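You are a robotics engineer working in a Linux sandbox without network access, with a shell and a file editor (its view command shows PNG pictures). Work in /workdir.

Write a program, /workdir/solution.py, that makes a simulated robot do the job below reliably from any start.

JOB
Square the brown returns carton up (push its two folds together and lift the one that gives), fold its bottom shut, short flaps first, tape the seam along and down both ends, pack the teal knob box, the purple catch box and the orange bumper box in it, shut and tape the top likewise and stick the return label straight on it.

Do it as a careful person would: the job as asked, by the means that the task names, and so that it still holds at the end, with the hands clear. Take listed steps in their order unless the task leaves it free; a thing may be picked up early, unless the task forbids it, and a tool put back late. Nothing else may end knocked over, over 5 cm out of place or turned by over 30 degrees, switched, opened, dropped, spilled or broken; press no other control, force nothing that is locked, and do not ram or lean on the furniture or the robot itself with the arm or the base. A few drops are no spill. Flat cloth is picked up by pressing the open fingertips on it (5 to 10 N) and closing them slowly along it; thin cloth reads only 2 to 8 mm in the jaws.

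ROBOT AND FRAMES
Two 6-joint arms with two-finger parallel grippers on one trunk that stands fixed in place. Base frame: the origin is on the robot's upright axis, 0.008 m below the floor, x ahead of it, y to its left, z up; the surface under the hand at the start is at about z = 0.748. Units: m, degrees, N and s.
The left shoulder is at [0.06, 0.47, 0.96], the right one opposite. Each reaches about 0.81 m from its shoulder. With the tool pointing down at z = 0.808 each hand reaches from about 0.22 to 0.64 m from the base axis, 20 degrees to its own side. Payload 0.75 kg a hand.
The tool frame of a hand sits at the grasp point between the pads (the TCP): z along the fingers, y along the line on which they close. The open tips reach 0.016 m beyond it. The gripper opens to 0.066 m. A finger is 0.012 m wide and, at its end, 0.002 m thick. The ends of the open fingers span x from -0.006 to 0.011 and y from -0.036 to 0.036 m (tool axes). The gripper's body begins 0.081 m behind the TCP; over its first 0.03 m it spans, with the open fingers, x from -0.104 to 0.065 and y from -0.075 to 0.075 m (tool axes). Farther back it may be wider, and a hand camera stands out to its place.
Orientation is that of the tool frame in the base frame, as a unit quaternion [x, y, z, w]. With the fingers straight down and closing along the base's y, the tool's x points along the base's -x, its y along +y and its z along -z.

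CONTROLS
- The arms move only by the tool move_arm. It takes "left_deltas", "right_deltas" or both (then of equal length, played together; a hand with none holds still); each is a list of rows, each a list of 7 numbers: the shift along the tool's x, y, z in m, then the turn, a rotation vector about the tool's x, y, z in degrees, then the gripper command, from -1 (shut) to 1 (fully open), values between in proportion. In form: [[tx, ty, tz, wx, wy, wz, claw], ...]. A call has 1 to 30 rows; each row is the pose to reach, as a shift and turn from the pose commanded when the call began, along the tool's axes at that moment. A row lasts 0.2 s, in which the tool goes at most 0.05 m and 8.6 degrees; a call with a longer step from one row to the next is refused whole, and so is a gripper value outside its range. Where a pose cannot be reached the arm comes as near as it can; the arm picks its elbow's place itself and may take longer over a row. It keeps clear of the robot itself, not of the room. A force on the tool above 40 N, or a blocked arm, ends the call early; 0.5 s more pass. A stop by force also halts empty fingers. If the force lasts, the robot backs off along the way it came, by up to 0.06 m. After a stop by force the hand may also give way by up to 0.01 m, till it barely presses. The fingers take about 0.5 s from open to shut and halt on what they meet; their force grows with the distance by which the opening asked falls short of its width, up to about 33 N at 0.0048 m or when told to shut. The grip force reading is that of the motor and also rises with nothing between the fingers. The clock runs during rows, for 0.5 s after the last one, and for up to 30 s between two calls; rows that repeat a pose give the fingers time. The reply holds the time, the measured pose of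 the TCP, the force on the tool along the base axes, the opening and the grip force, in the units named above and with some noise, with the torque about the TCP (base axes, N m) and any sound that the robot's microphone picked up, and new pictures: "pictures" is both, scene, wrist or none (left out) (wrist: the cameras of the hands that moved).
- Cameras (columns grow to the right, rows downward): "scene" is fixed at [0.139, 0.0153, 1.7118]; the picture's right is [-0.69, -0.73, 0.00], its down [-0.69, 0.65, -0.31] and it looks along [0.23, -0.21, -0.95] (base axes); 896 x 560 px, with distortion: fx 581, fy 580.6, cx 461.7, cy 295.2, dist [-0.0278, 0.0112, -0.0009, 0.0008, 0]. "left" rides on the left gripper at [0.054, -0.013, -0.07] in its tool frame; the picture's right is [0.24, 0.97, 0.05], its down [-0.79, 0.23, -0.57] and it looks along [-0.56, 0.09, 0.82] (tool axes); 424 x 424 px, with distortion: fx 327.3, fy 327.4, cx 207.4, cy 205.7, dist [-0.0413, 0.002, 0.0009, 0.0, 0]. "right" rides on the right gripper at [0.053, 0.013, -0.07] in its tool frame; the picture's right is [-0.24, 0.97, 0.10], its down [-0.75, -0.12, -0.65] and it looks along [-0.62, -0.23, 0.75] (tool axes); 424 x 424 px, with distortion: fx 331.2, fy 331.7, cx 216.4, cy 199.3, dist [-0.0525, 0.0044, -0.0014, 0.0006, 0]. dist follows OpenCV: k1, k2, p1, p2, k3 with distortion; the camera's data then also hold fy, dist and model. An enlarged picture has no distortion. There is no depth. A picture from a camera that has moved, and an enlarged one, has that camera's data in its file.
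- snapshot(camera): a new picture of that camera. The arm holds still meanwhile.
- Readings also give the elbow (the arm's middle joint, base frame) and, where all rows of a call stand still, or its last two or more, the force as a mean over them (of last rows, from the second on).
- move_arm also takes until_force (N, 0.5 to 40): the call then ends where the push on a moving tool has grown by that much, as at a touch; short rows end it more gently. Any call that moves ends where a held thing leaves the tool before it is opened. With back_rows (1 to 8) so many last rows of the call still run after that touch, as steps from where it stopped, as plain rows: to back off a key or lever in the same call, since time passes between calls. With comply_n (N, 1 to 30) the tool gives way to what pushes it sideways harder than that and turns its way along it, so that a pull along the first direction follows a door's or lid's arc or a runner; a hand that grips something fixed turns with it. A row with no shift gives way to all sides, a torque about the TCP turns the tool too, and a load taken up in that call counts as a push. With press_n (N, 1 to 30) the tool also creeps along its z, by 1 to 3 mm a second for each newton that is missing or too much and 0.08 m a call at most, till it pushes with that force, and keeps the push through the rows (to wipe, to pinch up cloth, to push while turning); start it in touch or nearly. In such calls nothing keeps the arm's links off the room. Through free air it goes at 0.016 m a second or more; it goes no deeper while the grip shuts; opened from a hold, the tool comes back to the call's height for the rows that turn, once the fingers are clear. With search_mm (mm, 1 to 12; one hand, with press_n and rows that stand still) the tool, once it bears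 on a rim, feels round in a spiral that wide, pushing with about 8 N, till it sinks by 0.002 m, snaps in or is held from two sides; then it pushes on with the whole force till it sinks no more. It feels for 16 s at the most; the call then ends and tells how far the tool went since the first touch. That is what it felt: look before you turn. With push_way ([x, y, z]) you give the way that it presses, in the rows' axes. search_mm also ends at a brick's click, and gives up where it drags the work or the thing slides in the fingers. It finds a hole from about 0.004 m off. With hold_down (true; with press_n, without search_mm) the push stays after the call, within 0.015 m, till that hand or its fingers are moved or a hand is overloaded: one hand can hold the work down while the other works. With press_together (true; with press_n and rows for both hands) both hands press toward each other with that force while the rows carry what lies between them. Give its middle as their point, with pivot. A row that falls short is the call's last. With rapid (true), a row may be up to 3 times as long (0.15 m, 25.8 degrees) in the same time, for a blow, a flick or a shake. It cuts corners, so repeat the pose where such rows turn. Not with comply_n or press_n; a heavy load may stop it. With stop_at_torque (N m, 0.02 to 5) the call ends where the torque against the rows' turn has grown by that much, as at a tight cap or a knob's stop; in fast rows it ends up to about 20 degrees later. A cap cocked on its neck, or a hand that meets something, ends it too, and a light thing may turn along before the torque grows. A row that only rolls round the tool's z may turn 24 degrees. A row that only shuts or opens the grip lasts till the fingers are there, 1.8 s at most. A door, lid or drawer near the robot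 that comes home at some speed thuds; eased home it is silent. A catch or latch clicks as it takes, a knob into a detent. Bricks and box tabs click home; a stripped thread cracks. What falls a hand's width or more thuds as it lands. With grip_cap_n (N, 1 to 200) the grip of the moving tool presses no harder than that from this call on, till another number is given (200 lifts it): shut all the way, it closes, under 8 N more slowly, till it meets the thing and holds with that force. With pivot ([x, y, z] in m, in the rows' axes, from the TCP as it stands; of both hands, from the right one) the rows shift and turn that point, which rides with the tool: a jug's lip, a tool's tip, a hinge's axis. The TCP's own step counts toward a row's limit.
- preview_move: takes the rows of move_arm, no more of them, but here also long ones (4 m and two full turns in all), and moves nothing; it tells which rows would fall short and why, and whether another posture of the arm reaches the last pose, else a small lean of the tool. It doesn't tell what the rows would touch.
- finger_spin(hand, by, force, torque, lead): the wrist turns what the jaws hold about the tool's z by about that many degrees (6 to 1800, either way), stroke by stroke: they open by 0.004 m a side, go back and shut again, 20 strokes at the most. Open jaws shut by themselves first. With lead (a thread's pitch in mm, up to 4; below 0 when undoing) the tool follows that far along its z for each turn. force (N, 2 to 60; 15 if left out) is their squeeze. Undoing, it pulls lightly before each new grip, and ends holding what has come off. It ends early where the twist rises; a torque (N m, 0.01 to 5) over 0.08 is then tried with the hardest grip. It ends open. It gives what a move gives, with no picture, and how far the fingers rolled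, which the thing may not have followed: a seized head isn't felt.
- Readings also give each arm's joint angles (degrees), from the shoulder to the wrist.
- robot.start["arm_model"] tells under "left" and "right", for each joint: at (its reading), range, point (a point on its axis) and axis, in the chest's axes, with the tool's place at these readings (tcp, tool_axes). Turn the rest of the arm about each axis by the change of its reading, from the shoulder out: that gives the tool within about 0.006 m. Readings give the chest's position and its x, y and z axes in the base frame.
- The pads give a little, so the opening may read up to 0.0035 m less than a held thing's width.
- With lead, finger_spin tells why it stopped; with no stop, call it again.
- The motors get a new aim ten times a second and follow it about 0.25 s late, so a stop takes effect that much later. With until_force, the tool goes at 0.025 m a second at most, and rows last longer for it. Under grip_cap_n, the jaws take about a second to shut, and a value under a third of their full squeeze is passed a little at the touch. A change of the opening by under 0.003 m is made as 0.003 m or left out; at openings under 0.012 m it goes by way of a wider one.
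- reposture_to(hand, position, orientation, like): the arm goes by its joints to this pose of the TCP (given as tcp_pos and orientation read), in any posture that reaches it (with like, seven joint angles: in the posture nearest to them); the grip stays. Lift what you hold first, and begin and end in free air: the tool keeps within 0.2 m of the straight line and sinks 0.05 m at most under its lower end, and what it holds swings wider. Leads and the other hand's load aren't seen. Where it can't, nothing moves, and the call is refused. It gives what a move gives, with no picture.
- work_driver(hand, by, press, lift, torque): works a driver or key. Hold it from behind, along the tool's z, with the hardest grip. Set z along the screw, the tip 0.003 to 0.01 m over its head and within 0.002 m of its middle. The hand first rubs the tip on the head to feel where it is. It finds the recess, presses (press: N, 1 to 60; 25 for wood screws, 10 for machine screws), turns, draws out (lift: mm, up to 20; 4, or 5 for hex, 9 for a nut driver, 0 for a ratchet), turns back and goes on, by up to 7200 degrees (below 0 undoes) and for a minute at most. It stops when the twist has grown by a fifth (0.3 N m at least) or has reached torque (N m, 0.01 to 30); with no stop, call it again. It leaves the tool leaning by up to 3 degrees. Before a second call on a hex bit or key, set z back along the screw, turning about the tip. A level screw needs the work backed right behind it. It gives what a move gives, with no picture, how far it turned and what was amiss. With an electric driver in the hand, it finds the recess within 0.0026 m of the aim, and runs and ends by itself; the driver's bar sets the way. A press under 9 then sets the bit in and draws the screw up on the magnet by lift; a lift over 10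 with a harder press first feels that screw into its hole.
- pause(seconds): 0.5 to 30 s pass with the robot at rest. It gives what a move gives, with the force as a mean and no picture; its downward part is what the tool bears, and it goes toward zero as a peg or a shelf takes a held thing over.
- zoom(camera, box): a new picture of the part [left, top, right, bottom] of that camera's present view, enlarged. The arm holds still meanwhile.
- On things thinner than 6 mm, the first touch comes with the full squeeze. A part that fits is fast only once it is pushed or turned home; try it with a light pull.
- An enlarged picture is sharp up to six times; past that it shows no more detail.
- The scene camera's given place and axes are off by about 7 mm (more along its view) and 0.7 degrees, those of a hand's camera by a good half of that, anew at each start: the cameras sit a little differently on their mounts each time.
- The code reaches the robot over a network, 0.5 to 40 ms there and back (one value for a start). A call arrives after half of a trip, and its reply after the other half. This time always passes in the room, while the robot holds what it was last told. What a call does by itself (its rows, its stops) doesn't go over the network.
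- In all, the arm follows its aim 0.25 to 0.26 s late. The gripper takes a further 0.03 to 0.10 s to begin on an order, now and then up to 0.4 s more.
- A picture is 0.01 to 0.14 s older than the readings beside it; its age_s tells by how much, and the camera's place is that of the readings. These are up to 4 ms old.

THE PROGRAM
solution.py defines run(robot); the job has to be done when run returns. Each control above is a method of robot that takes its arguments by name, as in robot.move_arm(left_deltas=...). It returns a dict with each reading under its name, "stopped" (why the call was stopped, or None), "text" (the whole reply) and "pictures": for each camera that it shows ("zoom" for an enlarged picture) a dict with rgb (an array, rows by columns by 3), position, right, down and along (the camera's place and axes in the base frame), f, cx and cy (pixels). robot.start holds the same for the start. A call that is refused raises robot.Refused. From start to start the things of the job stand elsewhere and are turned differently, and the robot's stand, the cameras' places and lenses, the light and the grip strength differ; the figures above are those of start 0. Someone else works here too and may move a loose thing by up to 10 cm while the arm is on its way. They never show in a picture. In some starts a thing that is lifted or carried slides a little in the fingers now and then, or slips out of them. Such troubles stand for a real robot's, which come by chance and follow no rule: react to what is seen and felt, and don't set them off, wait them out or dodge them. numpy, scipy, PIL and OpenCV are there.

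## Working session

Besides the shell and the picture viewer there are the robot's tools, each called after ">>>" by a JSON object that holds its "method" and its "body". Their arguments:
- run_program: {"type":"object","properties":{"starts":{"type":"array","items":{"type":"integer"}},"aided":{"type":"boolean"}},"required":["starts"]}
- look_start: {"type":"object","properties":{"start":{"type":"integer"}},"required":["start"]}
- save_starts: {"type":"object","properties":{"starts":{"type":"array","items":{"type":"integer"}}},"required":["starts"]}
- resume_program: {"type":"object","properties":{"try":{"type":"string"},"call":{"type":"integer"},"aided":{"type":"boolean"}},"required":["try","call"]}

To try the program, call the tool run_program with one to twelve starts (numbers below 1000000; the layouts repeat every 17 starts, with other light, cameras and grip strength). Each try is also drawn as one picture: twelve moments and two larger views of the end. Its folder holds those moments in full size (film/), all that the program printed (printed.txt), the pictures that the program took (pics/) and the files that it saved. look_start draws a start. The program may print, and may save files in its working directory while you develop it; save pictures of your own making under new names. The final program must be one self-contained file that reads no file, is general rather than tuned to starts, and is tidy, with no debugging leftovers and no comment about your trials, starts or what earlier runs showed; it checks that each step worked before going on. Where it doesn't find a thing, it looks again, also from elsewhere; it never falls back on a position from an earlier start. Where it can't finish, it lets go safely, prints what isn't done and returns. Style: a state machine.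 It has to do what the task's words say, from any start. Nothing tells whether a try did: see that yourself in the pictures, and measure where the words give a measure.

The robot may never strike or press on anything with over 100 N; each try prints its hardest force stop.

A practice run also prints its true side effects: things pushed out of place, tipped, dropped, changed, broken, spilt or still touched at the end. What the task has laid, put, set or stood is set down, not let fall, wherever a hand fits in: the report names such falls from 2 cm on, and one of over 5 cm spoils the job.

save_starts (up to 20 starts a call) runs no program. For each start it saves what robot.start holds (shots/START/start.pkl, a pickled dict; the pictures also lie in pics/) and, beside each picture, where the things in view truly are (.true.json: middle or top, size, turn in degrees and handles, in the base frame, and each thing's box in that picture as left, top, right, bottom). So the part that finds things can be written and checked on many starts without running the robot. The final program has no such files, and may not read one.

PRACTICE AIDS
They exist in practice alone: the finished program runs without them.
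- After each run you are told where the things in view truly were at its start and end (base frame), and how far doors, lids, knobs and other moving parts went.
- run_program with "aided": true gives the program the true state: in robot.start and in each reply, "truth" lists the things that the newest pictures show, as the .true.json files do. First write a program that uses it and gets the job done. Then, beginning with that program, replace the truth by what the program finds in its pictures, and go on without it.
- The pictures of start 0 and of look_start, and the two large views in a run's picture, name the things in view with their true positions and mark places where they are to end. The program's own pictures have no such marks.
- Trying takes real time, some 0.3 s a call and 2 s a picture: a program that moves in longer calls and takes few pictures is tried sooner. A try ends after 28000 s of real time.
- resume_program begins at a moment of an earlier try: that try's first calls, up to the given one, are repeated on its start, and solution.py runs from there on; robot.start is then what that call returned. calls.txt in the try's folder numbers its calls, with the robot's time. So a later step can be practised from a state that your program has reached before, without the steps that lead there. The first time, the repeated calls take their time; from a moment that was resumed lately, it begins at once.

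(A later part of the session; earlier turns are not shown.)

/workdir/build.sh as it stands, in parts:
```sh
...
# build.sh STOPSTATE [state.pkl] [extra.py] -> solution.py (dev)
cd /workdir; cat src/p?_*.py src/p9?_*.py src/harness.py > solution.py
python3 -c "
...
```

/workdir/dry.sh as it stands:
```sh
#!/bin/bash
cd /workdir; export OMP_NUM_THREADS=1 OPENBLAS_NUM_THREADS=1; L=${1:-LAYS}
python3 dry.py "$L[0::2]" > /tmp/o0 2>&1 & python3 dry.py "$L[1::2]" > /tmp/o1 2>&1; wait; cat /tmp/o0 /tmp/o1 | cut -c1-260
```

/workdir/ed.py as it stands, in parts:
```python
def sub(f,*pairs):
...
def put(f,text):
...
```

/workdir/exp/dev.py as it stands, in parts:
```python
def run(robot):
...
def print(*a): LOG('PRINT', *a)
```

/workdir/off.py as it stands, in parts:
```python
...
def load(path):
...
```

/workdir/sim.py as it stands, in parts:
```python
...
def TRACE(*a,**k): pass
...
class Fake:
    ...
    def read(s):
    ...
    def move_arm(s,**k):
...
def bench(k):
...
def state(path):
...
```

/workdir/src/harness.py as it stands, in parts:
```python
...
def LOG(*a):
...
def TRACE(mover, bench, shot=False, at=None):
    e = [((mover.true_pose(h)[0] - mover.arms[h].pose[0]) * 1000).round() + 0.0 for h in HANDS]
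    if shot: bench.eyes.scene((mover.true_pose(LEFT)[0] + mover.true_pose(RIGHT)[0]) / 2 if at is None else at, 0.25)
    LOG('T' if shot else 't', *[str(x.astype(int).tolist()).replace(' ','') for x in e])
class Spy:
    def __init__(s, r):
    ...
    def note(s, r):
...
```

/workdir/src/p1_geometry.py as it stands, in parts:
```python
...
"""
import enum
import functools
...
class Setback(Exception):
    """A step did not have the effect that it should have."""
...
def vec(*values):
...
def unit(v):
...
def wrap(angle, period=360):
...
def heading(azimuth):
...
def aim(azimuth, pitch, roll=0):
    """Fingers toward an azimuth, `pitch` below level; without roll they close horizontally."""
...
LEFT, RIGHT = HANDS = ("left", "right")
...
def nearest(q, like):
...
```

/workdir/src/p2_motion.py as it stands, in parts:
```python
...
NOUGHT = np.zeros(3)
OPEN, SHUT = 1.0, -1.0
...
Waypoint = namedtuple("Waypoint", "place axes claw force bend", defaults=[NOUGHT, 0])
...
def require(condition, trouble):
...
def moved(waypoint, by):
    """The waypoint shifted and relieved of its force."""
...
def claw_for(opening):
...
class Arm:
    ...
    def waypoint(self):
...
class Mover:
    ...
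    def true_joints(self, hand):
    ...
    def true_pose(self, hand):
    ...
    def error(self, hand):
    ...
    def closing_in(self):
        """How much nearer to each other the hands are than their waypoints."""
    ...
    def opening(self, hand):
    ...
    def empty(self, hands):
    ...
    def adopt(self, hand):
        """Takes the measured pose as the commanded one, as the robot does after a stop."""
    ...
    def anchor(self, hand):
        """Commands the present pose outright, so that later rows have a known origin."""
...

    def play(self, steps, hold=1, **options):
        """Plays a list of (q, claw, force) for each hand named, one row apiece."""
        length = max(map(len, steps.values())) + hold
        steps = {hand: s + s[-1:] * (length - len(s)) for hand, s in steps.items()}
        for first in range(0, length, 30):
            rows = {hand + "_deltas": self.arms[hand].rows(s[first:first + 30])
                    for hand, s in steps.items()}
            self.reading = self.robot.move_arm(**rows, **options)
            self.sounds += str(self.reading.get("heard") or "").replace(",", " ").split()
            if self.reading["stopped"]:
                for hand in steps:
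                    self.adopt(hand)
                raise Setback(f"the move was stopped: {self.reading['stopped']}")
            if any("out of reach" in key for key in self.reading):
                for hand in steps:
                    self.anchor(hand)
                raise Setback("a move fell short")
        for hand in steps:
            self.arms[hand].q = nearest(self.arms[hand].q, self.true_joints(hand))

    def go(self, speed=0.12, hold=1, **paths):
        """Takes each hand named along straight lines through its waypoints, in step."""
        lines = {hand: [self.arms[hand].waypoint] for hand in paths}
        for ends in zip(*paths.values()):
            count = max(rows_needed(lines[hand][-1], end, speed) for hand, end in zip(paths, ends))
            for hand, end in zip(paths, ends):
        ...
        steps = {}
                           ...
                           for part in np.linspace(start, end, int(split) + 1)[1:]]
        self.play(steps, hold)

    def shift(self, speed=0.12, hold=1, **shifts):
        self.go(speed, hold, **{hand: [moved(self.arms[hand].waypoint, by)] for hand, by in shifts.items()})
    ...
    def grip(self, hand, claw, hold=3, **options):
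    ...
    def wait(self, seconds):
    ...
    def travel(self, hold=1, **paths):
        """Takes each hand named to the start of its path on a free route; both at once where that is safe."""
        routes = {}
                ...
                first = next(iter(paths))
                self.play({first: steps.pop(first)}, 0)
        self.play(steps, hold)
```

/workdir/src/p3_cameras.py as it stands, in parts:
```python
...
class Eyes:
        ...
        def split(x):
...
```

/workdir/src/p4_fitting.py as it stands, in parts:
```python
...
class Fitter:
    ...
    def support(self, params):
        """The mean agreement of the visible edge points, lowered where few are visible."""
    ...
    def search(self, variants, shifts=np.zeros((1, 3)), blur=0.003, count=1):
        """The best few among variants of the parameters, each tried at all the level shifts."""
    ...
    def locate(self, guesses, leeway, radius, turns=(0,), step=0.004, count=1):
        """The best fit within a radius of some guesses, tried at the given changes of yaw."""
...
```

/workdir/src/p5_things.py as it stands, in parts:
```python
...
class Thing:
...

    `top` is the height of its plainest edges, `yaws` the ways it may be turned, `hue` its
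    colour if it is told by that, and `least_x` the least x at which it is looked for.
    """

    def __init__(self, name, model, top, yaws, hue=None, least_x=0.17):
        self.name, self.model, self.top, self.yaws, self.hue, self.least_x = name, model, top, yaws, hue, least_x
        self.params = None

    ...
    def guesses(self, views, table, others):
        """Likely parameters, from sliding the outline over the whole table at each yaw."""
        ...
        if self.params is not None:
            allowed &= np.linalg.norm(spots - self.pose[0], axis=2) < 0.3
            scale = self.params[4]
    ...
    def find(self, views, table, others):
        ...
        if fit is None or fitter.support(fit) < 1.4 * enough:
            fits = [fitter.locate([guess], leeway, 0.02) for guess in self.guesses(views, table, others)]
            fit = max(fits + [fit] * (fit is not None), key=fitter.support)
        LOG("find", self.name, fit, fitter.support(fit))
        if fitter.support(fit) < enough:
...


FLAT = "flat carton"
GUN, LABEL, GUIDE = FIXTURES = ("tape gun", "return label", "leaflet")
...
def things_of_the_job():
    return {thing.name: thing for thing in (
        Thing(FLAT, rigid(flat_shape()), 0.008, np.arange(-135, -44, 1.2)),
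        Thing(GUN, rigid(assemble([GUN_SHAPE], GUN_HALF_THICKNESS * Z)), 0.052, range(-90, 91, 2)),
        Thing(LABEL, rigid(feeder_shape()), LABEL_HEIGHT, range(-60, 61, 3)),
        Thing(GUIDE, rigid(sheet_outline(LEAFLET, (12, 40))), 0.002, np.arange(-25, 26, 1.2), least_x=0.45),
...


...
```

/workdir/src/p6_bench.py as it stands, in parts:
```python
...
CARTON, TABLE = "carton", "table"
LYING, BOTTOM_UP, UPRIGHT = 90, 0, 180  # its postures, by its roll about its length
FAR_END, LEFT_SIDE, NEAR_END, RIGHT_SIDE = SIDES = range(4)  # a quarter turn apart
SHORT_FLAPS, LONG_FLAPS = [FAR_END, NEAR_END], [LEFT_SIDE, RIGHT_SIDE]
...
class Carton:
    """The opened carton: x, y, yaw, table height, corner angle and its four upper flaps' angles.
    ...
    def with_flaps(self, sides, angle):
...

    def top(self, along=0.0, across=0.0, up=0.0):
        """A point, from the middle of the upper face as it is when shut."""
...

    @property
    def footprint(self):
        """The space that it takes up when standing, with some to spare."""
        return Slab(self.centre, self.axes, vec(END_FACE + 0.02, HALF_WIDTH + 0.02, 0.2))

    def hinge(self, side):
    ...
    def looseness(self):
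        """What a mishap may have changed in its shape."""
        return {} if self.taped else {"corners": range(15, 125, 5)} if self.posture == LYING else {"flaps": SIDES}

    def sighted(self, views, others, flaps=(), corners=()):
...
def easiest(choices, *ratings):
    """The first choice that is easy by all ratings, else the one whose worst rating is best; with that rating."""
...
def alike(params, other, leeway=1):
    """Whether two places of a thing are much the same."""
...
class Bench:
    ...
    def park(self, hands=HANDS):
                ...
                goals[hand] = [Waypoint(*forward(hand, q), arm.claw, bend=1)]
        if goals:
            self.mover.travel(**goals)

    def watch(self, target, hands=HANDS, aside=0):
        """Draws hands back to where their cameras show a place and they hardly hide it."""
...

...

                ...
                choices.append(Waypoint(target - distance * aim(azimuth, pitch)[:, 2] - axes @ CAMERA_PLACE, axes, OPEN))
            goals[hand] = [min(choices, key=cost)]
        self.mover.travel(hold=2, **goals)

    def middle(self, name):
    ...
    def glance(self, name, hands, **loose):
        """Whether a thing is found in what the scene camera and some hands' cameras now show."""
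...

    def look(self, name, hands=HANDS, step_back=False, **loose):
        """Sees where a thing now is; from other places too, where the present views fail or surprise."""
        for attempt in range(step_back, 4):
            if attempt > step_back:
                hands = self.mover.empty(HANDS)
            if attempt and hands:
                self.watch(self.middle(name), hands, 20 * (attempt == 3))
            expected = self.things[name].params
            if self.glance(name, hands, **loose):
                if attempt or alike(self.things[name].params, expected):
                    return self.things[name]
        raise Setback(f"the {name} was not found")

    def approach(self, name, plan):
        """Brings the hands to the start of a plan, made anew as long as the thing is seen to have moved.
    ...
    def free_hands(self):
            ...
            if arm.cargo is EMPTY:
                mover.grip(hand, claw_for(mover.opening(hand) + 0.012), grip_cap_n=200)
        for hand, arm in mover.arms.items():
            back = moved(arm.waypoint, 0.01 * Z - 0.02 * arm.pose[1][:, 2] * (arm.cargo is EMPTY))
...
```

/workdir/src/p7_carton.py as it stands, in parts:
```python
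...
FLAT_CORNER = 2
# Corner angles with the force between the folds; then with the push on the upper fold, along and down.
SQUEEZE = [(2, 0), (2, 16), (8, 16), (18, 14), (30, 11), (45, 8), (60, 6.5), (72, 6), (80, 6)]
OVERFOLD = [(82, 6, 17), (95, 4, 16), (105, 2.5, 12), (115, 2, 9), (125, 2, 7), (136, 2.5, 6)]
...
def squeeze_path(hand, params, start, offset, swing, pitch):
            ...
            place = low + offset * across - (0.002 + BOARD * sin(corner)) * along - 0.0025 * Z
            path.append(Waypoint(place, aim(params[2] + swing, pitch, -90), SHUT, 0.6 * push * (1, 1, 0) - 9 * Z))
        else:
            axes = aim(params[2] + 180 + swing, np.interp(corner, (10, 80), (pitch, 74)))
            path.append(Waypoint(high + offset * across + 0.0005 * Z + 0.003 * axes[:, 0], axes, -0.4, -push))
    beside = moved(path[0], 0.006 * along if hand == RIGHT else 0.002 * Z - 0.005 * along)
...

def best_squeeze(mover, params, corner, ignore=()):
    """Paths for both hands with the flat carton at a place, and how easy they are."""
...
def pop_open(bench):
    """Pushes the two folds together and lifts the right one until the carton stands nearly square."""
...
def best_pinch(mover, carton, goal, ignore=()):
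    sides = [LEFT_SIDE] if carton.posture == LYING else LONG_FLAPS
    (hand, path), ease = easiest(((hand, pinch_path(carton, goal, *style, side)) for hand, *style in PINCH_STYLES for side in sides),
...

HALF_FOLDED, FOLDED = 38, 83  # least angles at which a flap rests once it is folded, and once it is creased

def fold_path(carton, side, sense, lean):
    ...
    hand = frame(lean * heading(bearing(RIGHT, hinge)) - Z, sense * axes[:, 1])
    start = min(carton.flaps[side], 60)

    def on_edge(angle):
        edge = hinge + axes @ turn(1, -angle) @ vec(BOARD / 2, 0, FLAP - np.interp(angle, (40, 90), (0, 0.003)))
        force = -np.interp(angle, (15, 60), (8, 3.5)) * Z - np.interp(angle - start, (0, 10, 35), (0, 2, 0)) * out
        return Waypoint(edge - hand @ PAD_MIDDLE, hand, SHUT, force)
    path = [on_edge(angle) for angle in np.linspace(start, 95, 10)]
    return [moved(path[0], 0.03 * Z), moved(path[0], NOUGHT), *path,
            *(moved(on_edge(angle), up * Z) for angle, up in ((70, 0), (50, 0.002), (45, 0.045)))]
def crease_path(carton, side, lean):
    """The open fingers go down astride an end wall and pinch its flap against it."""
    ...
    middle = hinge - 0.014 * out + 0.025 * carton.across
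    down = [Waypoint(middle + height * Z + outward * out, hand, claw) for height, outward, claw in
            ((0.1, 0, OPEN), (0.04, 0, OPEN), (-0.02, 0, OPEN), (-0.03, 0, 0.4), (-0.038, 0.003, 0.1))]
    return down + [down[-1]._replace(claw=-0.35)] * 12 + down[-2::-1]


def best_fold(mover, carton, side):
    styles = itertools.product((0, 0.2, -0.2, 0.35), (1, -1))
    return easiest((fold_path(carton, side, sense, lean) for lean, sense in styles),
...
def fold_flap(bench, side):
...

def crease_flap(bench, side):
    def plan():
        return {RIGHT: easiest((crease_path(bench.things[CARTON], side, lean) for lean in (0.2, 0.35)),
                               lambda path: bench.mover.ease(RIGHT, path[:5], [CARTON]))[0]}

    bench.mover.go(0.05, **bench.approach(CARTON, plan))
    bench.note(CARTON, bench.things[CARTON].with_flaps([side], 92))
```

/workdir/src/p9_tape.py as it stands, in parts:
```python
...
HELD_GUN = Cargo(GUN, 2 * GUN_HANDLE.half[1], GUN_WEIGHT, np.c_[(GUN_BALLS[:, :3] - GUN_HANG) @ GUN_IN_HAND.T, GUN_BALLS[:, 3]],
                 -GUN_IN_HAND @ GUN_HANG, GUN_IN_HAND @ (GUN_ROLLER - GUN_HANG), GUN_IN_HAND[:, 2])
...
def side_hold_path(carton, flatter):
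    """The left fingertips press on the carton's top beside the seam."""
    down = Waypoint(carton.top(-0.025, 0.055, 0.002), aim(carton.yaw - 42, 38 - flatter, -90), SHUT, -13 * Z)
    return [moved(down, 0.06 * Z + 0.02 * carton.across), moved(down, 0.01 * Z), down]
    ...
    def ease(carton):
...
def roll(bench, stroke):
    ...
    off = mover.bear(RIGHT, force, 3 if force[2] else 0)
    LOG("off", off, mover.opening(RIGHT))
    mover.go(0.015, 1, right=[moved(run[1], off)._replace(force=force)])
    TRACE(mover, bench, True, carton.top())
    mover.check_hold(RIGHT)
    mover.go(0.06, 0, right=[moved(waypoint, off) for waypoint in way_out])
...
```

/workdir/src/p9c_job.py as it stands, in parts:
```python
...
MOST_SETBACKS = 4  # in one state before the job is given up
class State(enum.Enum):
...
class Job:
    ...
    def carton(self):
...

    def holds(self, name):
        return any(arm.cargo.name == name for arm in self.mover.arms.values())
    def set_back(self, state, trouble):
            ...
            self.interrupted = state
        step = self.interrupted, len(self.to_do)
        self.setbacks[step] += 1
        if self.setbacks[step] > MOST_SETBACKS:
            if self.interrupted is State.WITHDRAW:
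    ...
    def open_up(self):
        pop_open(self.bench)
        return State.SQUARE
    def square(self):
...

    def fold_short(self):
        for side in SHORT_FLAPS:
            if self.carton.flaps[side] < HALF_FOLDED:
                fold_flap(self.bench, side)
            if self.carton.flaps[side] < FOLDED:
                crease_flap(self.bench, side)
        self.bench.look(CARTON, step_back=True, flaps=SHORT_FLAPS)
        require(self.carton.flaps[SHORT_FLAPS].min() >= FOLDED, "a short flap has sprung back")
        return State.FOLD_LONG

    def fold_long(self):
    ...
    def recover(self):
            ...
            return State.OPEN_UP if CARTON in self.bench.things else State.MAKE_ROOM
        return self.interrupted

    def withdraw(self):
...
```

```bash
cd /workdir && sed -n '279,288p' runs/079_start8/calls.txt | cut -c1-70 | tr '\n' ';'; sed -n '235,247p' runs/079_start13/calls.txt | tr '\n' ';'; grep -E "^\[(27[0-9]|28[0-6])," runs/079_start8/readings.txt | cut -c1-70; python3 - <<'EOF'
import glob,re,subprocess
o=[]
for R,cs in (('runs/079_start8',(277,284,287)),('runs/079_start13',(233,241,245))):
    calls=[int(l.split()[0]) for l in open(R+'/calls.txt') if re.search('snapshot|zoom',l)]
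    F=sorted(f for f in glob.glob(R+'/pics/*.png') if '/000_' not in f); M=dict(zip(calls[::-1],F[::-1])); o+=[M[c] for c in cs]
subprocess.run(['./mont.py','v/a.jpg','3','520',*o])
EOF
```

```text
279 596.9 s move_arm;280 602.8 s move_arm;281 605.3 s move_arm;282 606.7 s move_arm;283 609.8 s move_arm;284 609.8 s zoom;285 609.8 s snapshot;286 618.6 s move_arm;287 618.6 s zoom;288 619.3 s reposture_to;235 495.6 s move_arm;236 502.9 s move_arm;237 506.0 s move_arm;238 508.1 s move_arm;239 509.4 s move_arm;240 511.3 s move_arm;241 511.4 s zoom;242 511.4 s snapshot;243 522.1 s move_arm;244 523.2 s move_arm;245 523.2 s zoom;246 523.2 s snapshot;247 523.2 s snapshot;[270, [0.3787, -0.1237, 0.9393], [2.2, -2.7, 18.8], 0.0, [0.2421, -0.1
[271, [0.3787, -0.1237, 0.9393], [2.7, -2.1, 19.2], 0.0, [0.1668, -0.0
[273, [0.3786, -0.1236, 0.9389], [3.4, -3.0, 17.9], 0.0, [0.1516, -0.0
[274, [0.3787, -0.1235, 0.9389], [2.7, -3.5, 18.2], 0.0, [0.1284, -0.0
[275, [0.3812, -0.122, 0.9388], [6.2, -9.3, 18.2], 0.0, [0.1314, -0.07
[276, [0.3846, -0.1201, 0.9388], [6.2, -7.2, 19.4], 0.0, [0.1304, -0.0
[278, [0.3843, -0.1202, 0.9389], [6.1, -4.8, 19.6], 0.0, [0.1947, -0.0
[279, [0.3894, -0.1088, 1.0029], [2.0, -3.1, -6.6], 0.0, [0.1944, -0.0
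[280, [0.3903, -0.1087, 1.0045], [2.3, -5.0, -4.8], 0.0, [0.3551, -0.4
[281, [0.3904, -0.1086, 1.0045], [2.9, -5.6, -5.8], 0.0, [0.3556, -0.4
[282, [0.3905, -0.1086, 1.0045], [3.2, -5.8, -5.9], 0.0, [0.353, -0.40
[283, [0.3906, -0.1085, 1.0045], [2.6, -4.9, -6.0], 0.0, [0.3537, -0.4
[286, [0.3931, -0.149, 1.0345], [0.8, 6.7, 1.6], 0.0557, [0.4795, -0.3
```

View /workdir/v/a.jpg

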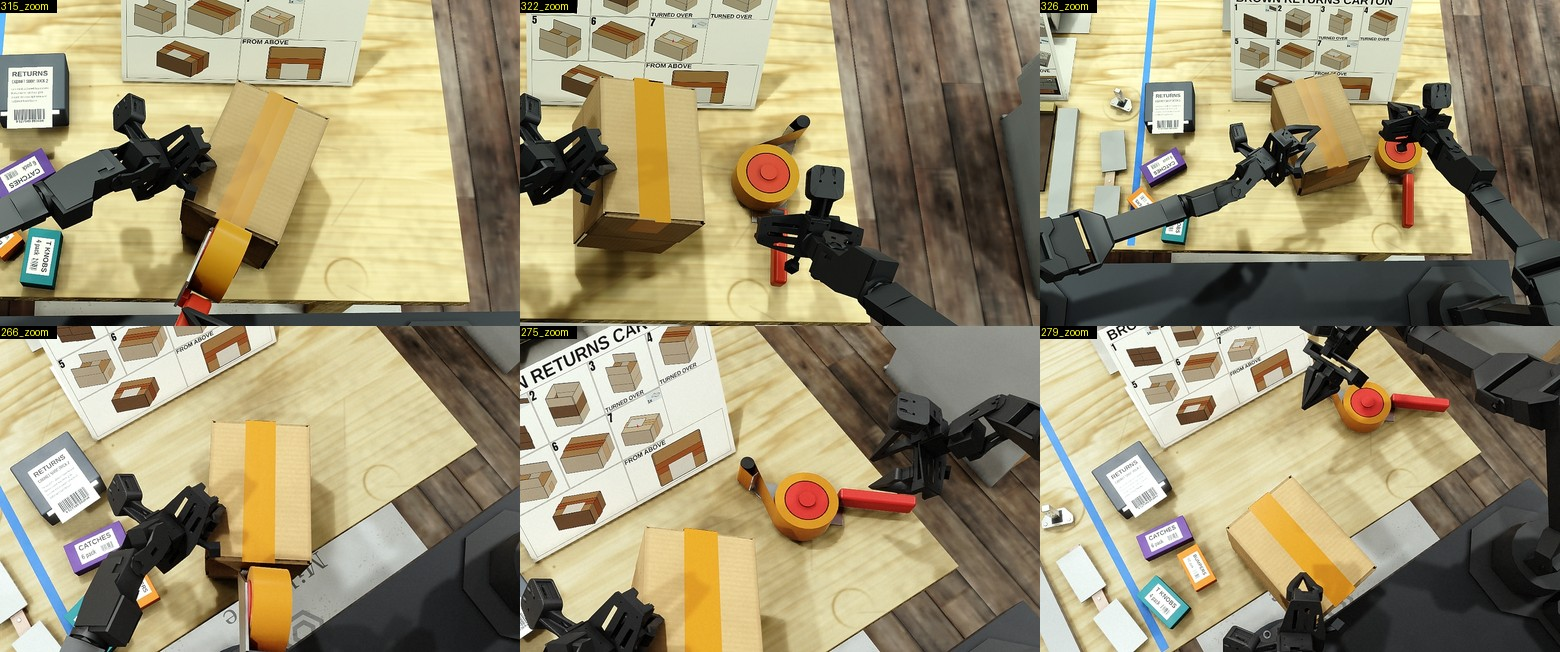

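```bash
cd /workdir && ls runs/079_start0 | grep -v "look_\|state_" | tr '\n' ' '; ls runs/079_start0/pics | sed -n '100,104p'; python3 - <<'EOF'
import pickle,glob
for s,n in ((0,242),(0,281),(8,252),(13,208)):
    f=glob.glob(f'/workdir/runs/079_start{s}/look_{n}_*')[0]; V,e=pickle.load(open(f,'rb')); T=V[0]['truth']; print(s,n,T.get('red tape gun'))
print(list(T)); print(T['c'])
EOF
export W=170; ./G 11 28 49 | grep -v "calib"; ./G 14 163 172; ./G 16 68 88;  ./G 16 165 210 | grep -v "^.* T"; ./G 13 141 194
```

```text
calls.txt film film.png kp.txt log.txt pics printed.txt readings.txt solution.py 100_zoom.png
108_zoom.json
108_zoom.png
109_left.json
109_left.png
0 242 {'name': 'red tape gun', 'centre': [0.53, -0.267, 1.043], 'size': [0.307, 0.125, 0.058], 'yaw': -131.0, 'tilt': 89, 'foot_top_z': [0.889, 1.197], 'handles': [[0.515, -0.258, 1.136]]}
0 281 {'name': 'red tape gun', 'centre': [0.211, -0.024, 1.055], 'size': [0.307, 0.125, 0.058], 'yaw': -26.0, 'tilt': 91, 'foot_top_z': [0.908, 1.202], 'handles': [[0.136, 0.012, 1.102]]}
8 252 {'name': 'red tape gun', 'centre': [0.584, -0.291, 1.045], 'size': [0.307, 0.125, 0.058], 'yaw': -156.0, 'tilt': 89, 'foot_top_z': [0.891, 1.2], 'handles': [[0.57, -0.283, 1.139]]}
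13 208 {'name': 'red tape gun', 'centre': [0.57, -0.305, 1.031], 'size': [0.307, 0.125, 0.058], 'yaw': 2.0, 'tilt': 91, 'foot_top_z': [0.877, 1.186], 'handles': [[0.555, -0.295, 1.125]]}
['c', 'teal knob box', 'c inside', 'purple catch box', 'orange bumper box', 'return label', 'c left bottom flap', 'c left wall', 'red tape gun', 'c back bottom flap', 'c front bottom flap', 'c back wall', 'c left top flap', 'c right bottom flap', 'c back top flap', 'c front top flap']
{'name': 'brown returns carton', 'centre': [0.351, -0.24, 0.864], 'size': [0.22, 0.101, 0.004], 'yaw': -36.0, 'tilt': 90, 'foot_top_z': [0.814, 0.915]}
[28 44] find flat carton (.407 -.137 -84 .743 1.000) .421 | [.408 -.138 .744] -84.0
[28 44] find tape gun (.379 -.464 -23 .743 1.000) .51 | [.378 -.467 .771] -23.0
[28 44] find return label (.518 .114 8 .743 1.000) .575 | [.521 .112 .817] -82.0
[28 44] find leaflet (.580 -.259 -1.383 .743 1.000) .547
[28 44] find teal knob box (.295 .095 6 .743 .954) .724 | [.297 .094 .76] 6.0
[28 44] find purple catch box (.408 .085 115 .743 .963) .719 | [.41 .083 .759] -66.0
[28 44] find orange bumper box (.358 .174 180 .743 .960) .647 | [.362 .172 .757] .0
[28 44] edge .208
[28 44] == MAKE_ROOM
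[28 44] drag (-.043 .025)
[28 44] shift purple catch box (-.000 .030 -60 0 0) .408 (('left' (0 90 9)) np.float64(.4096496834055576))
[32 80] find purple catch box (.408 .084 114 .743 .963) .634 | [.41 .083 .759] -66.0
[38 96] T [1,1,2] [-1,0,0] | LW=2 [.408 -.138 .744] y-84.0 t0
[44 108] find flat carton (.708 -.159 -90 .743 1.000) .477 | [.408 -.138 .744] -84.0
[44 108] reach left (-51 51 25 3 84 -8)
[44 108] FAIL travel<watch<look<approach<drag_flat<make_room ("a place is beyond the left arm's reach")
[45 108] T | LW=2 [.408 -.138 .744] y-84.0 t0
[45 108] == RECOVER
[49 113] == MAKE_ROOM
[49 113] drag (0 -.030)
[49 113] reach right (20 69 11 -.000 89 .000)
[49 113] FAIL travel<approach<drag_flat<make_room ("a place is beyond the right arm's reach")
[163 342] carton (.445 -.234 -35 .745 90 98 48 91 48) .387 | BB=46 FB=46 LB=90 LW=90 RB=94 [.404 -.294 .869] y-35.0 t90
[163 342] == TAKE_GUN
[167 354] find tape gun (.447 -.485 64 .745 1.000) .486 | [.452 -.482 .772] 62.0
[170 361] == TAPE
[172 370] reach left (-69 55 22 22 52 -27)
[172 370] FAIL travel<approach<tape_seam<tape ("a place is beyond the left arm's reach")
[68 150] carton (.386 -.116 -91 .729 92 0 0 0 0) .403 | [.389 -.119 .734] y-91.0 t0
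[68 150] == SET_IN_PLACE
[68 150] spot (.390 -.170 -38) .61
[68 150] spot (.390 -.155 -50) .61
[68 150] spot (.435 -.200 -67) .61
[72 167] carton (.387 -.117 -91 .729 93 0 0 0 0) .439 | LW=93 [.389 -.119 .734] y-91.0 t0
[78 185]   !! {'left hand out of reach approached as far as the arm can': "row 1 (row 1: the arm can't take that pose from this posture; short by .0 m and 4.0 degrees)"}
[79 186] FAIL grip<carry_by_flap<set_in_place ('a move fell short')
[80 186] T | LW=83 [.365 -.197 .858] y-42.0 t90
[80 186] == RECOVER
[88 194] carton (.389 -.141 -93 .729 15 0 0 0 0) .0977 | FT=2 LW=83 [.359 -.204 .858] y-37.0 t90
[88 194] carton (.409 -.147 -37 .729 83 .452 -.136 -.175 .350) .356 | FT=2 LW=83 [.359 -.204 .858] y-37.0 t90
[88 194] find flat carton (.395 .011 -93 .729 1.000) .117 | [.359 -.204 .858] -37.0
[88 194] == SET_IN_PLACE
[88 194] spot (.390 -.170 -38) .61
[88 194] spot (.390 -.170 -38) .61
[88 194] spot (.435 -.200 -67) .61
[165 344] carton (.456 -.240 -37 .729 89 92 49 89 -.903) .306 | FT=3 LB=90 LW=89 RB=91 [.412 -.304 .858] y-37.0 t90
[177 362] carton (.454 -.242 -37 .729 89 92 -.185 89 46) .348 | FB=46 FT=3 LB=90 LW=89 RB=91 [.41 -.305 .858] y-37.0 t90
[177 362] FAIL fold_long ('a long flap has sprung back')
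[178 362] == RECOVER
[186 370] carton (.455 -.242 -37 .729 89 93 -.241 90 47) .309 | FB=46 FT=3 LB=90 LW=89 RB=91 [.41 -.305 .858] y-37.0 t90
[186 370] == FOLD_LONG
[190 380] carton (.454 -.242 -37 .729 89 92 -.344 90 46) .326 | FB=46 FT=3 LB=90 LW=89 RB=91 [.41 -.305 .858] y-37.0 t90
[202 397] carton (.453 -.243 -38 .729 88 93 48 89 46) .321 | BB=46 FB=46 FT=4 LB=90 LW=89 RB=91 [.408 -.306 .858] y-37.0 t90
[206 406] find tape gun (.462 -.459 -3 .729 1.000) .421 | [.463 -.461 .761] -4.0
[210 418] reach left (-67 59 17 18 51 -22)
[210 418] FAIL travel<approach<tape_seam<tape ("a place is beyond the left arm's reach")
[141 313] carton (.410 -.165 -37 .737 90 91 .635 91 -.222) .346 | LB=90 LW=90 RB=89 [.362 -.226 .864] y-37.0 t90
[141 313] == FOLD_LONG
[145 321] carton (.410 -.164 -37 .737 90 91 1.131 86 -.607) .368 | LB=90 LW=90 RB=89 [.362 -.226 .864] y-37.0 t90
[147 324] T [-2,1,-2] [-2,-2,1] | BB=2 LB=90 LW=90 RB=89 [.362 -.226 .864] y-37.0 t90
[149 326] T [-2,1,-2] [-4,-4,-12] | LB=90 LW=90 RB=89 [.361 -.228 .864] y-37.0 t90
[151 330] T [-2,1,-2] [-5,-1,-6] | LB=90 LW=90 RB=89 [.358 -.232 .864] y-37.0 t88
[153 333] T [-2,1,-2] [-1,0,0] | LB=90 LW=90 RB=89 [.355 -.236 .864] y-35.0 t90
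[157 341] carton (.400 -.175 -36 .737 91 93 50 89 -1.788) .264 | LB=90 LW=90 RB=89 [.355 -.236 .864] y-35.0 t90
[159 344] T [-2,1,-2] [0,0,0] | LB=90 LW=90 RB=89 [.356 -.235 .864] y-35.0 t90
[161 346] T [-2,1,-2] [0,1,1] | FB=29 FT=-3 LB=90 LW=90 RB=89 [.358 -.232 .864] y-35.0 t90
[163 350] T [-2,1,-2] [0,3,5] | BT=2 FB=90 LB=90 LW=90 RB=90 [.356 -.234 .864] y-35.0 t90
[165 353] T [-2,1,-2] [-2,0,-1] | FB=46 LB=90 LW=89 RB=89 [.354 -.236 .864] y-35.0 t90
[169 359] carton (.400 -.174 -36 .737 90 91 .248 89 47) .351 | FB=46 LB=90 LW=89 RB=89 [.354 -.236 .864] y-35.0 t90
[169 359] FAIL fold_long ('a long flap has sprung back')
[170 359] T | FB=46 LB=90 LW=89 RB=89 [.354 -.236 .864] y-35.0 t90
[170 359] == RECOVER
[178 367] carton (.401 -.174 -36 .737 90 92 .203 60 48) .348 | FB=46 LB=90 LW=89 RB=89 [.354 -.236 .864] y-35.0 t90
[178 367] == FOLD_LONG
[182 376] carton (.401 -.173 -35 .737 90 93 .205 63 46) .346 | FB=46 LB=90 LW=89 RB=89 [.354 -.236 .864] y-35.0 t90
[184 380] T [0,0,-1] [-1,0,1] | FB=46 LB=90 LW=89 RB=89 [.354 -.235 .864] y-35.0 t90
[186 382] T [0,0,-1] [-2,1,6] | BB=20 BT=-2 FB=46 FT=9 LB=90 LW=90 RB=89 [.347 -.246 .864] y-36.0 t90
[188 386] T [0,0,-1] [0,3,6] | BB=90 BT=2 FB=54 FT=3 LB=90 LW=90 RB=90 [.354 -.236 .864] y-36.0 t90
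[190 389] T [0,0,-1] [-2,0,0] | BB=46 FB=46 FT=2 LB=90 LW=90 RB=89 [.351 -.24 .864] y-36.0 t90
[194 393] carton (.398 -.179 -37 .737 90 91 47 61 48) .324 | BB=46 FB=46 FT=2 LB=90 LW=90 RB=89 [.351 -.24 .864] y-36.0 t90
[194 393] == TAKE_GUN
```

```bash
cd /workdir && export W=170; python3 - <<'EOF'
import json,numpy as np
np.set_printoptions(precision=0,suppress=True)
for s,ns in ((16,(75,76,77,81,82)),(0,(217,))):
  for l in open(f'/workdir/runs/079_start{s}/kp.txt'):
    r=json.loads(l)
    if r[-1] in ns: print(s,r[-1],r[0],np.array(r[1]),np.array(r[2]))
EOF
./G 14 88 135 | cut -c1-150; ./G 16 102 129 | cut -c1-150;  ./G 8 100 202 | grep "carton\|FAIL" | cut -c1-130
```

```text
16 75 left [-75.  26. 101. 137.  30. -58.] [-75.  28. 102. 137.  29. -58.]
16 77 left [-57.  36.  68.  16.  21. -21.] [-55.  36.  68.  15.  21. -20.]
16 82 left [-55.  34.  67.  16.  21. -21.] [-55.  36.  68.  16.  21. -22.]
0 217 left [  0. -35. 125.   1.  80.   2.] [  0. -35. 125.   1.  80.   3.]
[88 209] carton (.342 -.164 -34 .745 89 3 1.805 -.711 -.179) .371 | LW=89 [.303 -.226 .869] y-33.0 t90
[88 209] == SET_IN_PLACE
[88 209] spot (.345 -.165 -33) .61
[88 209] == FOLD_SHORT
[92 219] carton (.343 -.165 -33 .745 89 1.658 3 -1.030 .427) .335 | LW=89 [.303 -.226 .869] y-33.0 t90
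[94 222] T [1,2,-1] [0,0,-2] | LW=89 [.303 -.226 .869] y-33.0 t90
[96 224] T [1,2,-1] [0,-1,1] | LW=89 RB=30 [.303 -.227 .869] y-33.0 t90
[98 227] T [1,2,-1] [-3,1,-3] | LW=89 RB=96 [.305 -.228 .869] y-33.0 t90
[100 231] T [1,2,-1] [0,-1,-1] | LW=88 RB=49 [.306 -.228 .869] y-33.0 t90
[103 235] carton (.345 -.165 -34 .745 89 50 2 .076 -.726) .316 | LW=88 RB=49 [.306 -.228 .869] y-33.0 t90
[104 241]   !! {'stopped': 'stopped in row 25 (right hand): the held thing left the tool
[104 241] FAIL go<crease_flap<fold_short ('the move was stopped: stopped in row 25 (right hand): the held thing left the tool
[105 241] T | LW=87 RB=172 [.299 -.224 .869] y-33.0 t90
[105 241] == RECOVER
[114 252] carton (.451 -.248 -37 .745 88 98 1.370 -.653 -.777) .395 | LW=88 RB=94 [.407 -.306 .869] y-36.0 t90
[114 252] == FOLD_SHORT
[118 264] carton (.450 -.247 -37 .745 89 98 2 3 -1.052) .326 | LW=88 RB=94 [.407 -.306 .869] y-36.0 t90
[120 267] T [0,0,0] [2,-1,-2] | BT=2 LW=88 RB=94 [.408 -.306 .869] y-36.0 t90
[122 270] T [0,0,0] [5,-4,-3] | LB=35 LW=88 RB=94 [.408 -.306 .869] y-36.0 t90
[124 273] T [0,0,0] [1,-3,-3] | LB=96 LW=88 RB=94 [.403 -.304 .869] y-36.0 t90
[126 276] T [0,0,0] [-1,1,0] | LB=49 LW=88 RB=94 [.403 -.303 .869] y-37.0 t90
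[129 280] carton (.447 -.244 -37 .745 87 99 2 48 .365) .327 | LB=49 LW=88 RB=94 [.403 -.303 .869] y-37.0 t90
[135 296] carton (.441 -.236 -35 .745 90 97 1.575 90 .320) .368 | LB=90 LW=90 RB=94 [.403 -.298 .869] y-34.0 t90
[135 296] == FOLD_LONG
[102 231] carton (.390 -.172 -38 .729 83 -.210 -.007 -1.236 -.157) .344 | FT=2 LW=83 [.339 -.229 .858] y-38.0 t90
[102 231] == SET_IN_PLACE
[102 231] spot (.390 -.170 -38) .61
[102 231] == FOLD_SHORT
[106 240] carton (.390 -.172 -38 .729 83 .577 .805 -.627 -1.943) .329 | FT=2 LW=83 [.339 -.229 .858] y-38.0 t90
[108 243] T [-1,1,-2] [0,1,-1] | FT=2 LW=83 [.339 -.229 .859] y-38.0 t90
[110 245] T [-1,1,-2] [1,-3,2] | FT=3 LW=84 RB=27 [.338 -.23 .858] y-38.0 t90
[112 249] T [-1,1,-2] [-1,1,-3] | BT=2 FT=2 LW=87 RB=96 [.348 -.23 .858] y-39.0 t90
[114 252] T [-1,1,-2] [-1,0,-1] | FT=3 LW=87 RB=48 [.347 -.23 .858] y-39.0 t90
[117 256] carton (.395 -.170 -39 .729 87 49 -1.662 -.255 -.601) .324 | FT=3 LW=87 RB=48 [.347 -.23 .858] y-39.0 t90
[118 262]   !! {'stopped': 'stopped in row 19 (right hand): the held thing left the tool
[118 262] FAIL go<crease_flap<fold_short ('the move was stopped: stopped in row 19 (right hand): the held thing left the tool
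[119 262] T | FT=3 LW=87 RB=158 [.347 -.228 .858] y-39.0 t90
[119 262] == RECOVER
[128 272] carton (.469 -.240 -41 .729 87 94 -1.158 -.509 -.082) .319 | FT=3 LW=88 RB=91 [.419 -.299 .858] y-41.0 t90
[128 272] == FOLD_SHORT
[100 231] carton (.358 -.166 -29 .750 86 1.857 -.524 -1.382 1.635) .345 | LW=86 [.317 -.231 .876] y-29.0 t90
[104 241] carton (.358 -.166 -29 .750 86 .561 -.970 -.891 1.958) .315 | LW=86 [.317 -.231 .876] y-29.0 t90
[115 258] carton (.360 -.166 -29 .750 88 48 -1.385 .220 2) .268 | LW=87 RB=49 [.322 -.233 .876] y-29.0 t90
[120 274] carton (.368 -.168 -30 .750 87 91 -.910 1.026 3) .294 | LW=88 RB=88 [.33 -.234 .876] y-30.0 t90
[131 290] carton (.366 -.166 -30 .750 87 91 -1.651 49 1.705) .259 | LB=48 LW=88 RB=87 [.327 -.232 .876] y-31.0 t90
[132 296] FAIL go<crease_flap<fold_short ('the move was stopped: stopped in row 19 (right hand): the held thing left the tool
[142 306] carton (.329 -.141 -28 .750 96 11 -1.877 34 1.738) .195 | LB=92 LW=88 RB=87 [.283 -.204 .876] y-27.0 t90
[146 318] carton (.320 -.137 -27 .750 90 14 -1.861 37 3) .185 | LB=92 LW=88 RB=87 [.283 -.204 .876] y-27.0 t90
[157 334] carton (.319 -.136 -27 .750 88 52 -1.541 38 3) .254 | LB=92 LW=88 RB=88 [.283 -.204 .876] y-27.0 t90
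[158 340] FAIL go<crease_flap<fold_short ('the move was stopped: stopped in row 20 (right hand): the held thing left the tool
[168 350] carton (.399 -.183 -30 .750 88 -12 -2 49 1.315) .286 | LB=92 LW=88 RB=95 [.361 -.25 .876] y-30.0 t90
[172 363] carton (.399 -.184 -29 .750 90 -9 -1.966 48 3) .17 | LB=92 LW=88 RB=95 [.361 -.25 .876] y-30.0 t90
[176 368] carton (.399 -.183 -29 .750 88 -9 -2 50 1.926) .258 | LB=92 LW=88 RB=95 [.361 -.25 .876] y-30.0 t90
[180 377] carton (.397 -.183 -29 .750 87 -10 -2 54 1.780) .182 | LB=92 LW=88 RB=95 [.361 -.25 .876] y-30.0 t90
[191 394] carton (.398 -.183 -29 .750 89 51 -1.902 53 3) .23 | LB=92 LW=88 RB=95 [.361 -.25 .876] y-30.0 t90
[196 408] carton (.404 -.185 -30 .750 88 92 -1.998 49 2) .259 | LB=92 LW=88 RB=96 [.365 -.251 .876] y-30.0 t90
[202 423] carton (.400 -.177 -27 .750 88 99 -1.756 96 2) .353 | LB=96 LW=88 RB=96 [.366 -.246 .876] y-27.0 t90
```

```bash
cd /workdir
cat > _e.py <<'EOF'
from ed import *
put('p2','''    def play(self, steps, hold=1, **options):
        """Plays a list of (q, claw, force) for each hand named, one row apiece."""
        length = max(map(len, steps.values())) + hold
        steps = {hand: s + s[-1:] * (length - len(s)) for hand, s in steps.items()}
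        first = 0
        while first < length:
            rows = {hand + "_deltas": self.arms[hand].rows(s[first:first + 30]) for hand, s in steps.items()}
            self.reading = self.robot.move_arm(**rows, **options)
            self.sounds += str(self.reading.get("heard") or "").replace(",", " ").split()
            first += 30
            if self.reading["stopped"]:
                for hand in steps:
                    self.adopt(hand)
                raise Setback(f"the move was stopped: {self.reading['stopped']}")
            for hand in steps:
                if any(key.startswith(f"{hand} hand out of reach") for key in self.reading):
                    miss = np.linalg.norm(self.error(hand))
                    self.anchor(hand)
                    require(miss < 0.015, "a move fell short")
                    first -= first < length
        for hand in steps:
            self.arms[hand].q = nearest(self.arms[hand].q, self.true_joints(hand))
''')
sub('p5','''colour if it is told by that, and `least_x` the least x at which it is looked for.''',
'''colour if it is told by that, `least_x` the least x at which it is looked for and `stray` how far
    from where it was last seen.''',
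'hue=None, least_x=0.17):','hue=None, least_x=0.17, stray=0.5):',
'''self.hue, self.least_x = name, model, top, yaws, hue, least_x
''','''self.hue = name, model, top, yaws, hue
        self.least_x, self.stray = least_x, stray
''','axis=2) < 0.3','axis=2) < self.stray','np.arange(-135, -44, 1.2))','np.arange(-135, -44, 1.2), stray=0.14)',
'range(-60, 61, 3))','range(-60, 61, 3), stray=0.14)',
'''            fits = [fitter.locate([guess], leeway, 0.02) for guess in self.guesses(views, table, others)]
            fit = max(fits + [fit] * (fit is not None), key=fitter.support)
''','''            other = max((fitter.locate([guess], leeway, 0.02) for guess in self.guesses(views, table, others)), key=fitter.support)
            if fit is None or fitter.support(other) > 1.15 * fitter.support(fit):
                fit = other
''')
put('p6','''    def look(self, name, hands=HANDS, step_back=False, **loose):
        """Sees where a thing now is; from other places too, where the present views fail or surprise."""
        known, expected = self.things[name], self.things[name].params
        for attempt in range(step_back, 4):
            if attempt > step_back:
                hands = self.mover.empty(HANDS)
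            if attempt:
                self.watch(self.middle(name), hands, (0, 0, -20, 20)[attempt])
            if self.glance(name, hands, **loose) and (attempt or alike(self.things[name].params, expected)):
                return self.things[name]
            known.params = expected
            self.note(name, known)
        raise Setback(f"the {name} was not found")
''')
sub('p6','''            goals[hand] = [min(choices, key=cost)]
        self.mover.travel(hold=2, **goals)
''','''            if self.mover.ease(hand, best := [min(choices, key=cost)]) > 0:
                goals[hand] = best
        self.mover.travel(hold=2, **goals)
''','''        if goals:
            self.mover.travel(**goals)
''','''        self.mover.travel(**goals)
''','''        return {} if self.taped else {"corners": range(15, 125, 5)} if self.posture == LYING else {"flaps": SIDES}
''','''        if self.taped:
            return {}
        return {"corners": range(15, 125, 5)} if self.posture == LYING else {"flaps": np.flatnonzero(self.flaps < FOLDED)}
''','''                mover.grip(hand, claw_for(mover.opening(hand) + 0.012), grip_cap_n=200)
''','''                mover.shift(**{hand: 0.008 * Z})
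                mover.grip(hand, OPEN if mover.opening(hand) > 0.001 else SHUT, grip_cap_n=200)
''')
sub('p2','''        self.play(steps, hold)

    def shift''','''        self.play(steps, hold)

    def shift''','''                self.play({first: steps.pop(first)}, 0)
        self.play(steps, hold)''','''                self.play({first: steps.pop(first)}, 0)
        if steps:
            self.play(steps, hold)''')
put('p7','''def pop_open(bench, higher):
    """Pushes the two folds together and lifts the right one until the carton stands nearly square.

    The right fingertips must meet their fold at just its height, or by so much `higher`.
    """
    mover = bench.mover
    name = CARTON if CARTON in bench.things else FLAT

    def plan():
        params = bench.things[name].params
        return best_squeeze(mover, params, params[4] if name == CARTON else FLAT_CORNER)[0]

    def go(speed, part):
        mover.go(speed, **{hand: path[part] for hand, path in paths.items()})
        TRACE(mover, bench, True)
        return mover.closing_in()

    paths = bench.approach(name, plan)
    bench.rivals = [Carton(LYING, np.r_[bench.things[name].params[:4], 88, 0, 0, 0, 0])]
    height = paths[RIGHT][3].place[2] + higher
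    go(0.07, slice(1, 3))
    for _ in range(4):
        go(0.02, slice(2, 4))
        miss = mover.true_pose(RIGHT)[0][2] - height
        LOG("  miss", miss)
        if abs(miss) < 0.0008:
            break
        paths[RIGHT][2:5] = [waypoint._replace(place=waypoint.place - 0.8 * miss * Z) for waypoint in paths[RIGHT][2:5]]
    squeezed = go(0.04, slice(4, 5))
    require(squeezed < 0.02, "a finger has slipped over its fold")
    require(-0.007 < go(0.04, slice(5, 8)) - squeezed < 0.02, "the carton has not opened")
    bench.note(CARTON, bench.rivals.pop())
    go(0.05, slice(8, None))
''')
sub('p7','SQUEEZE = [(2, 0), (2, 16)','SQUEEZE = [(2, 3), (2, 16)','offset * across + 0.0005 * Z + 0.003','offset * across + 0.003',
'0.6 * push * (1, 1, 0) - 9 * Z))','0.6 * push * (1, 1, 0) - min(1.5 * force, 9) * Z))',
'sides = [LEFT_SIDE] if carton.posture == LYING else LONG_FLAPS','sides = [LEFT_SIDE] if carton.posture == LYING else [side for side in LONG_FLAPS if carton.flaps[side] < UNFOLDED]',
'HALF_FOLDED, FOLDED = 38, 83  # least angles at which a flap rests once it is folded, and once it is creased',
'UNFOLDED, HALF_FOLDED, FOLDED = 10, 38, 83  # least angles at which a flap rests once it is bent, folded and creased',
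'(15, 60), (8, 3.5))','(15, 60), (press, 3.5))',
'''    start = min(carton.flaps[side], 60)
''','''    start, press = min(carton.flaps[side], 60), 8 if side in SHORT_FLAPS else 10 + 9 * max(hand[:, 2] @ out, 0)
''','return [moved(path[0], 0.03 * Z), moved(path[0], NOUGHT), *path,','return [moved(path[0], 0.02 * Z), moved(path[0], NOUGHT), *path,',
'(0, 0.2, -0.2, 0.35)','(0, 0.1, 0.2, -0.2, 0.28, 0.36)',
'return down + [down[-1]._replace(claw=-0.35)] * 12 + down[-2::-1]','return down','''    down = [Waypoint(middle + height''','''    return [Waypoint(middle + height''','''    return down
''','')
put('p7','''def crease_flap(bench, side):
    mover = bench.mover
    path = bench.approach(CARTON, lambda: {RIGHT: easiest(
        (crease_path(bench.things[CARTON], side, lean) for lean in (0.2, 0.35)),
        lambda path: mover.ease(RIGHT, path, [CARTON]))[0]})[RIGHT]
    mover.go(0.05, 0, right=path)
    with contextlib.suppress(Setback):  # the robot takes the flap's giving way for a lost hold
        mover.grip(RIGHT, -0.35, 4)
    mover.wait(1.5)
    TRACE(mover, bench, True, path[0].place)
    mover.grip(RIGHT, path[-2].claw, 1)
    mover.go(0.05, right=path[-2::-1])
    bench.note(CARTON, bench.things[CARTON].with_flaps([side], 92))
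''')
sub('p1','import enum','import contextlib\nimport enum')
sub('p9','''carton.top(-0.025, 0.055, 0.002), aim(carton.yaw - 42, 38 - flatter, -90), SHUT, -13 * Z)''',
'''carton.top(-0.02, 0.052, 0.003), aim(carton.yaw - 52 + flatter, 27, -90), SHUT, -13 * Z - 2.5 * carton.along)''',
'''    """The left fingertips press on the carton's top beside the seam."""''','''    """The back of a left finger presses on the carton's top beside the seam; its tip would pierce the board."""''',
'''    LOG("off", off, mover.opening(RIGHT))
''','''    TRACE(mover, bench, True, carton.top())
''')
sub('p9c','''    def holds(self, name):''','''    @property
    def step(self):
        return self.interrupted, len(self.to_do)

    def holds(self, name):''','''        step = self.interrupted, len(self.to_do)
        self.setbacks[step] += 1
        if self.setbacks[step] > MOST_SETBACKS:''','''        self.setbacks[self.step] += 1
        if self.setbacks[self.step] > MOST_SETBACKS:''',
'pop_open(self.bench)','pop_open(self.bench, (0, -0.0015, 0.001)[self.setbacks[self.step] % 3])',
'''        return self.interrupted
''','''        if self.interrupted in (State.FOLD_SHORT, State.FOLD_LONG, State.PACK) and min(self.carton.flaps[LONG_FLAPS]) < UNFOLDED:
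            return State.SET_IN_PLACE
        return self.interrupted
''')
put('p9c','''    def fold_short(self):
        sides = [side for side in SHORT_FLAPS if self.carton.flaps[side] < FOLDED]
        for side in sides:
            if self.carton.flaps[side] < HALF_FOLDED:
                fold_flap(self.bench, side)
            crease_flap(self.bench, side)
        self.bench.look(CARTON, step_back=True, flaps=sides)
        require(self.carton.flaps[SHORT_FLAPS].min() >= FOLDED, "a short flap has sprung back")
        return State.FOLD_LONG
''')
sub('src/harness.py','''    LOG('T' if shot else 't', *[str(x.astype(int).tolist()).replace(' ','') for x in e])
''','''    g, c, o = _T['truth'].get('red tape gun'), _T['truth'].get('c'), []
    if shot and g and c and mover.arms[RIGHT].cargo.name == GUN:
        k = bench.things[CARTON]; yaw = k.yaw + wrap(c['yaw'] - k.yaw, 180); al, ac = heading(yaw), heading(yaw + 90)
        mid = c['centre'] + ac * 0.0768 * np.sign((k.centre - c['centre']) @ ac) + 0.0525 * Z
        u = unit(vec(*g['centre']) - g['handles'][0]); v = unit(np.cross(u, ac)); rol = g['centre'] + 0.1295 * u - 0.0755 * v - mid
        p, ax = mover.true_pose(RIGHT); nom = (p + ax @ HELD_GUN.nose - k.top()) @ k.axes; tr = vec(rol @ al, rol @ ac, rol[2])
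        o = ['ROL', str((tr * 1000).round().astype(int).tolist()).replace(' ', ''), 'd', str(((tr - nom) * 1000).round().astype(int).tolist()).replace(' ', ''), f"lean{math.degrees(math.atan2(u @ al, -u[2])) - 10.4:.0f} t{g['tilt']} w{mover.opening(RIGHT) * 1000:.1f}"]
    LOG('T' if shot else 't', *[str(x.astype(int).tolist()).replace(' ','') for x in e], *o)
''')
EOF
./B DONE; python3 - <<'EOF'
import glob
exec(open('/workdir/sim.py').read())
for k in (8,11,13,14,16):
    j=state(f'/workdir/runs/079_start{k}/state_028.pkl'); L={n:t.params for n,t in j.bench.things.items()}; L['edge']=j.bench.edge; pickle.dump(L,open(f'/workdir/cache/lay{k}.pkl','wb')); print(k,L['edge'],end='; ')
EOF
./dry.sh '[8,11,13,14,16]' | grep -v "robot s\|STICK\|spot.* \(0.[6-9]\|1\)$\|shift.* \(0.[6-9]\|1\|1.0\) ("
```

```text
built
8 0.216; 11 0.20800000000000002; 13 0.29200000000000004; 14 0.232; 16 0.272; LAYOUT 8
    drag [-0.032  0.038]
LAYOUT 13
    drag [-0.015  0.003]
    OPEN_UP ['l: q3 67 q2=55@1 orang -1@0b2'] 0
    SQUARE ['l: q3 69 q2=53@0 orang 2@0b2'] 0
    shift teal [-0.045 -0.045 60.   ] 0.3 ('left', (180, 90, 0))
    shift purp [-0.165  0.015  0.   ] 0.5 ('left', (180, 70, -9))
    PACK ['l: q3 74 q2=48@1 retur -0@1b2'] 8
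LAYOUT 16
    shift teal [ -0.015  -0.18  -30.   ] 0.5 ('left', (0, 70, 0))
LAYOUT 11
    drag [-0.043  0.025]
    shift purp [ -0.     0.03 -60.  ] 0.4 ('left', (180, 90, -9))
    MAKE_ROOM ['l: q3 76 q2=45@1 retur 3@1b2'] 4
LAYOUT 14
    drag [-0.03  -0.005]
    shift teal [-0.03   0.015 30.   ] 0.3 ('left', (180, 70, 0))
```

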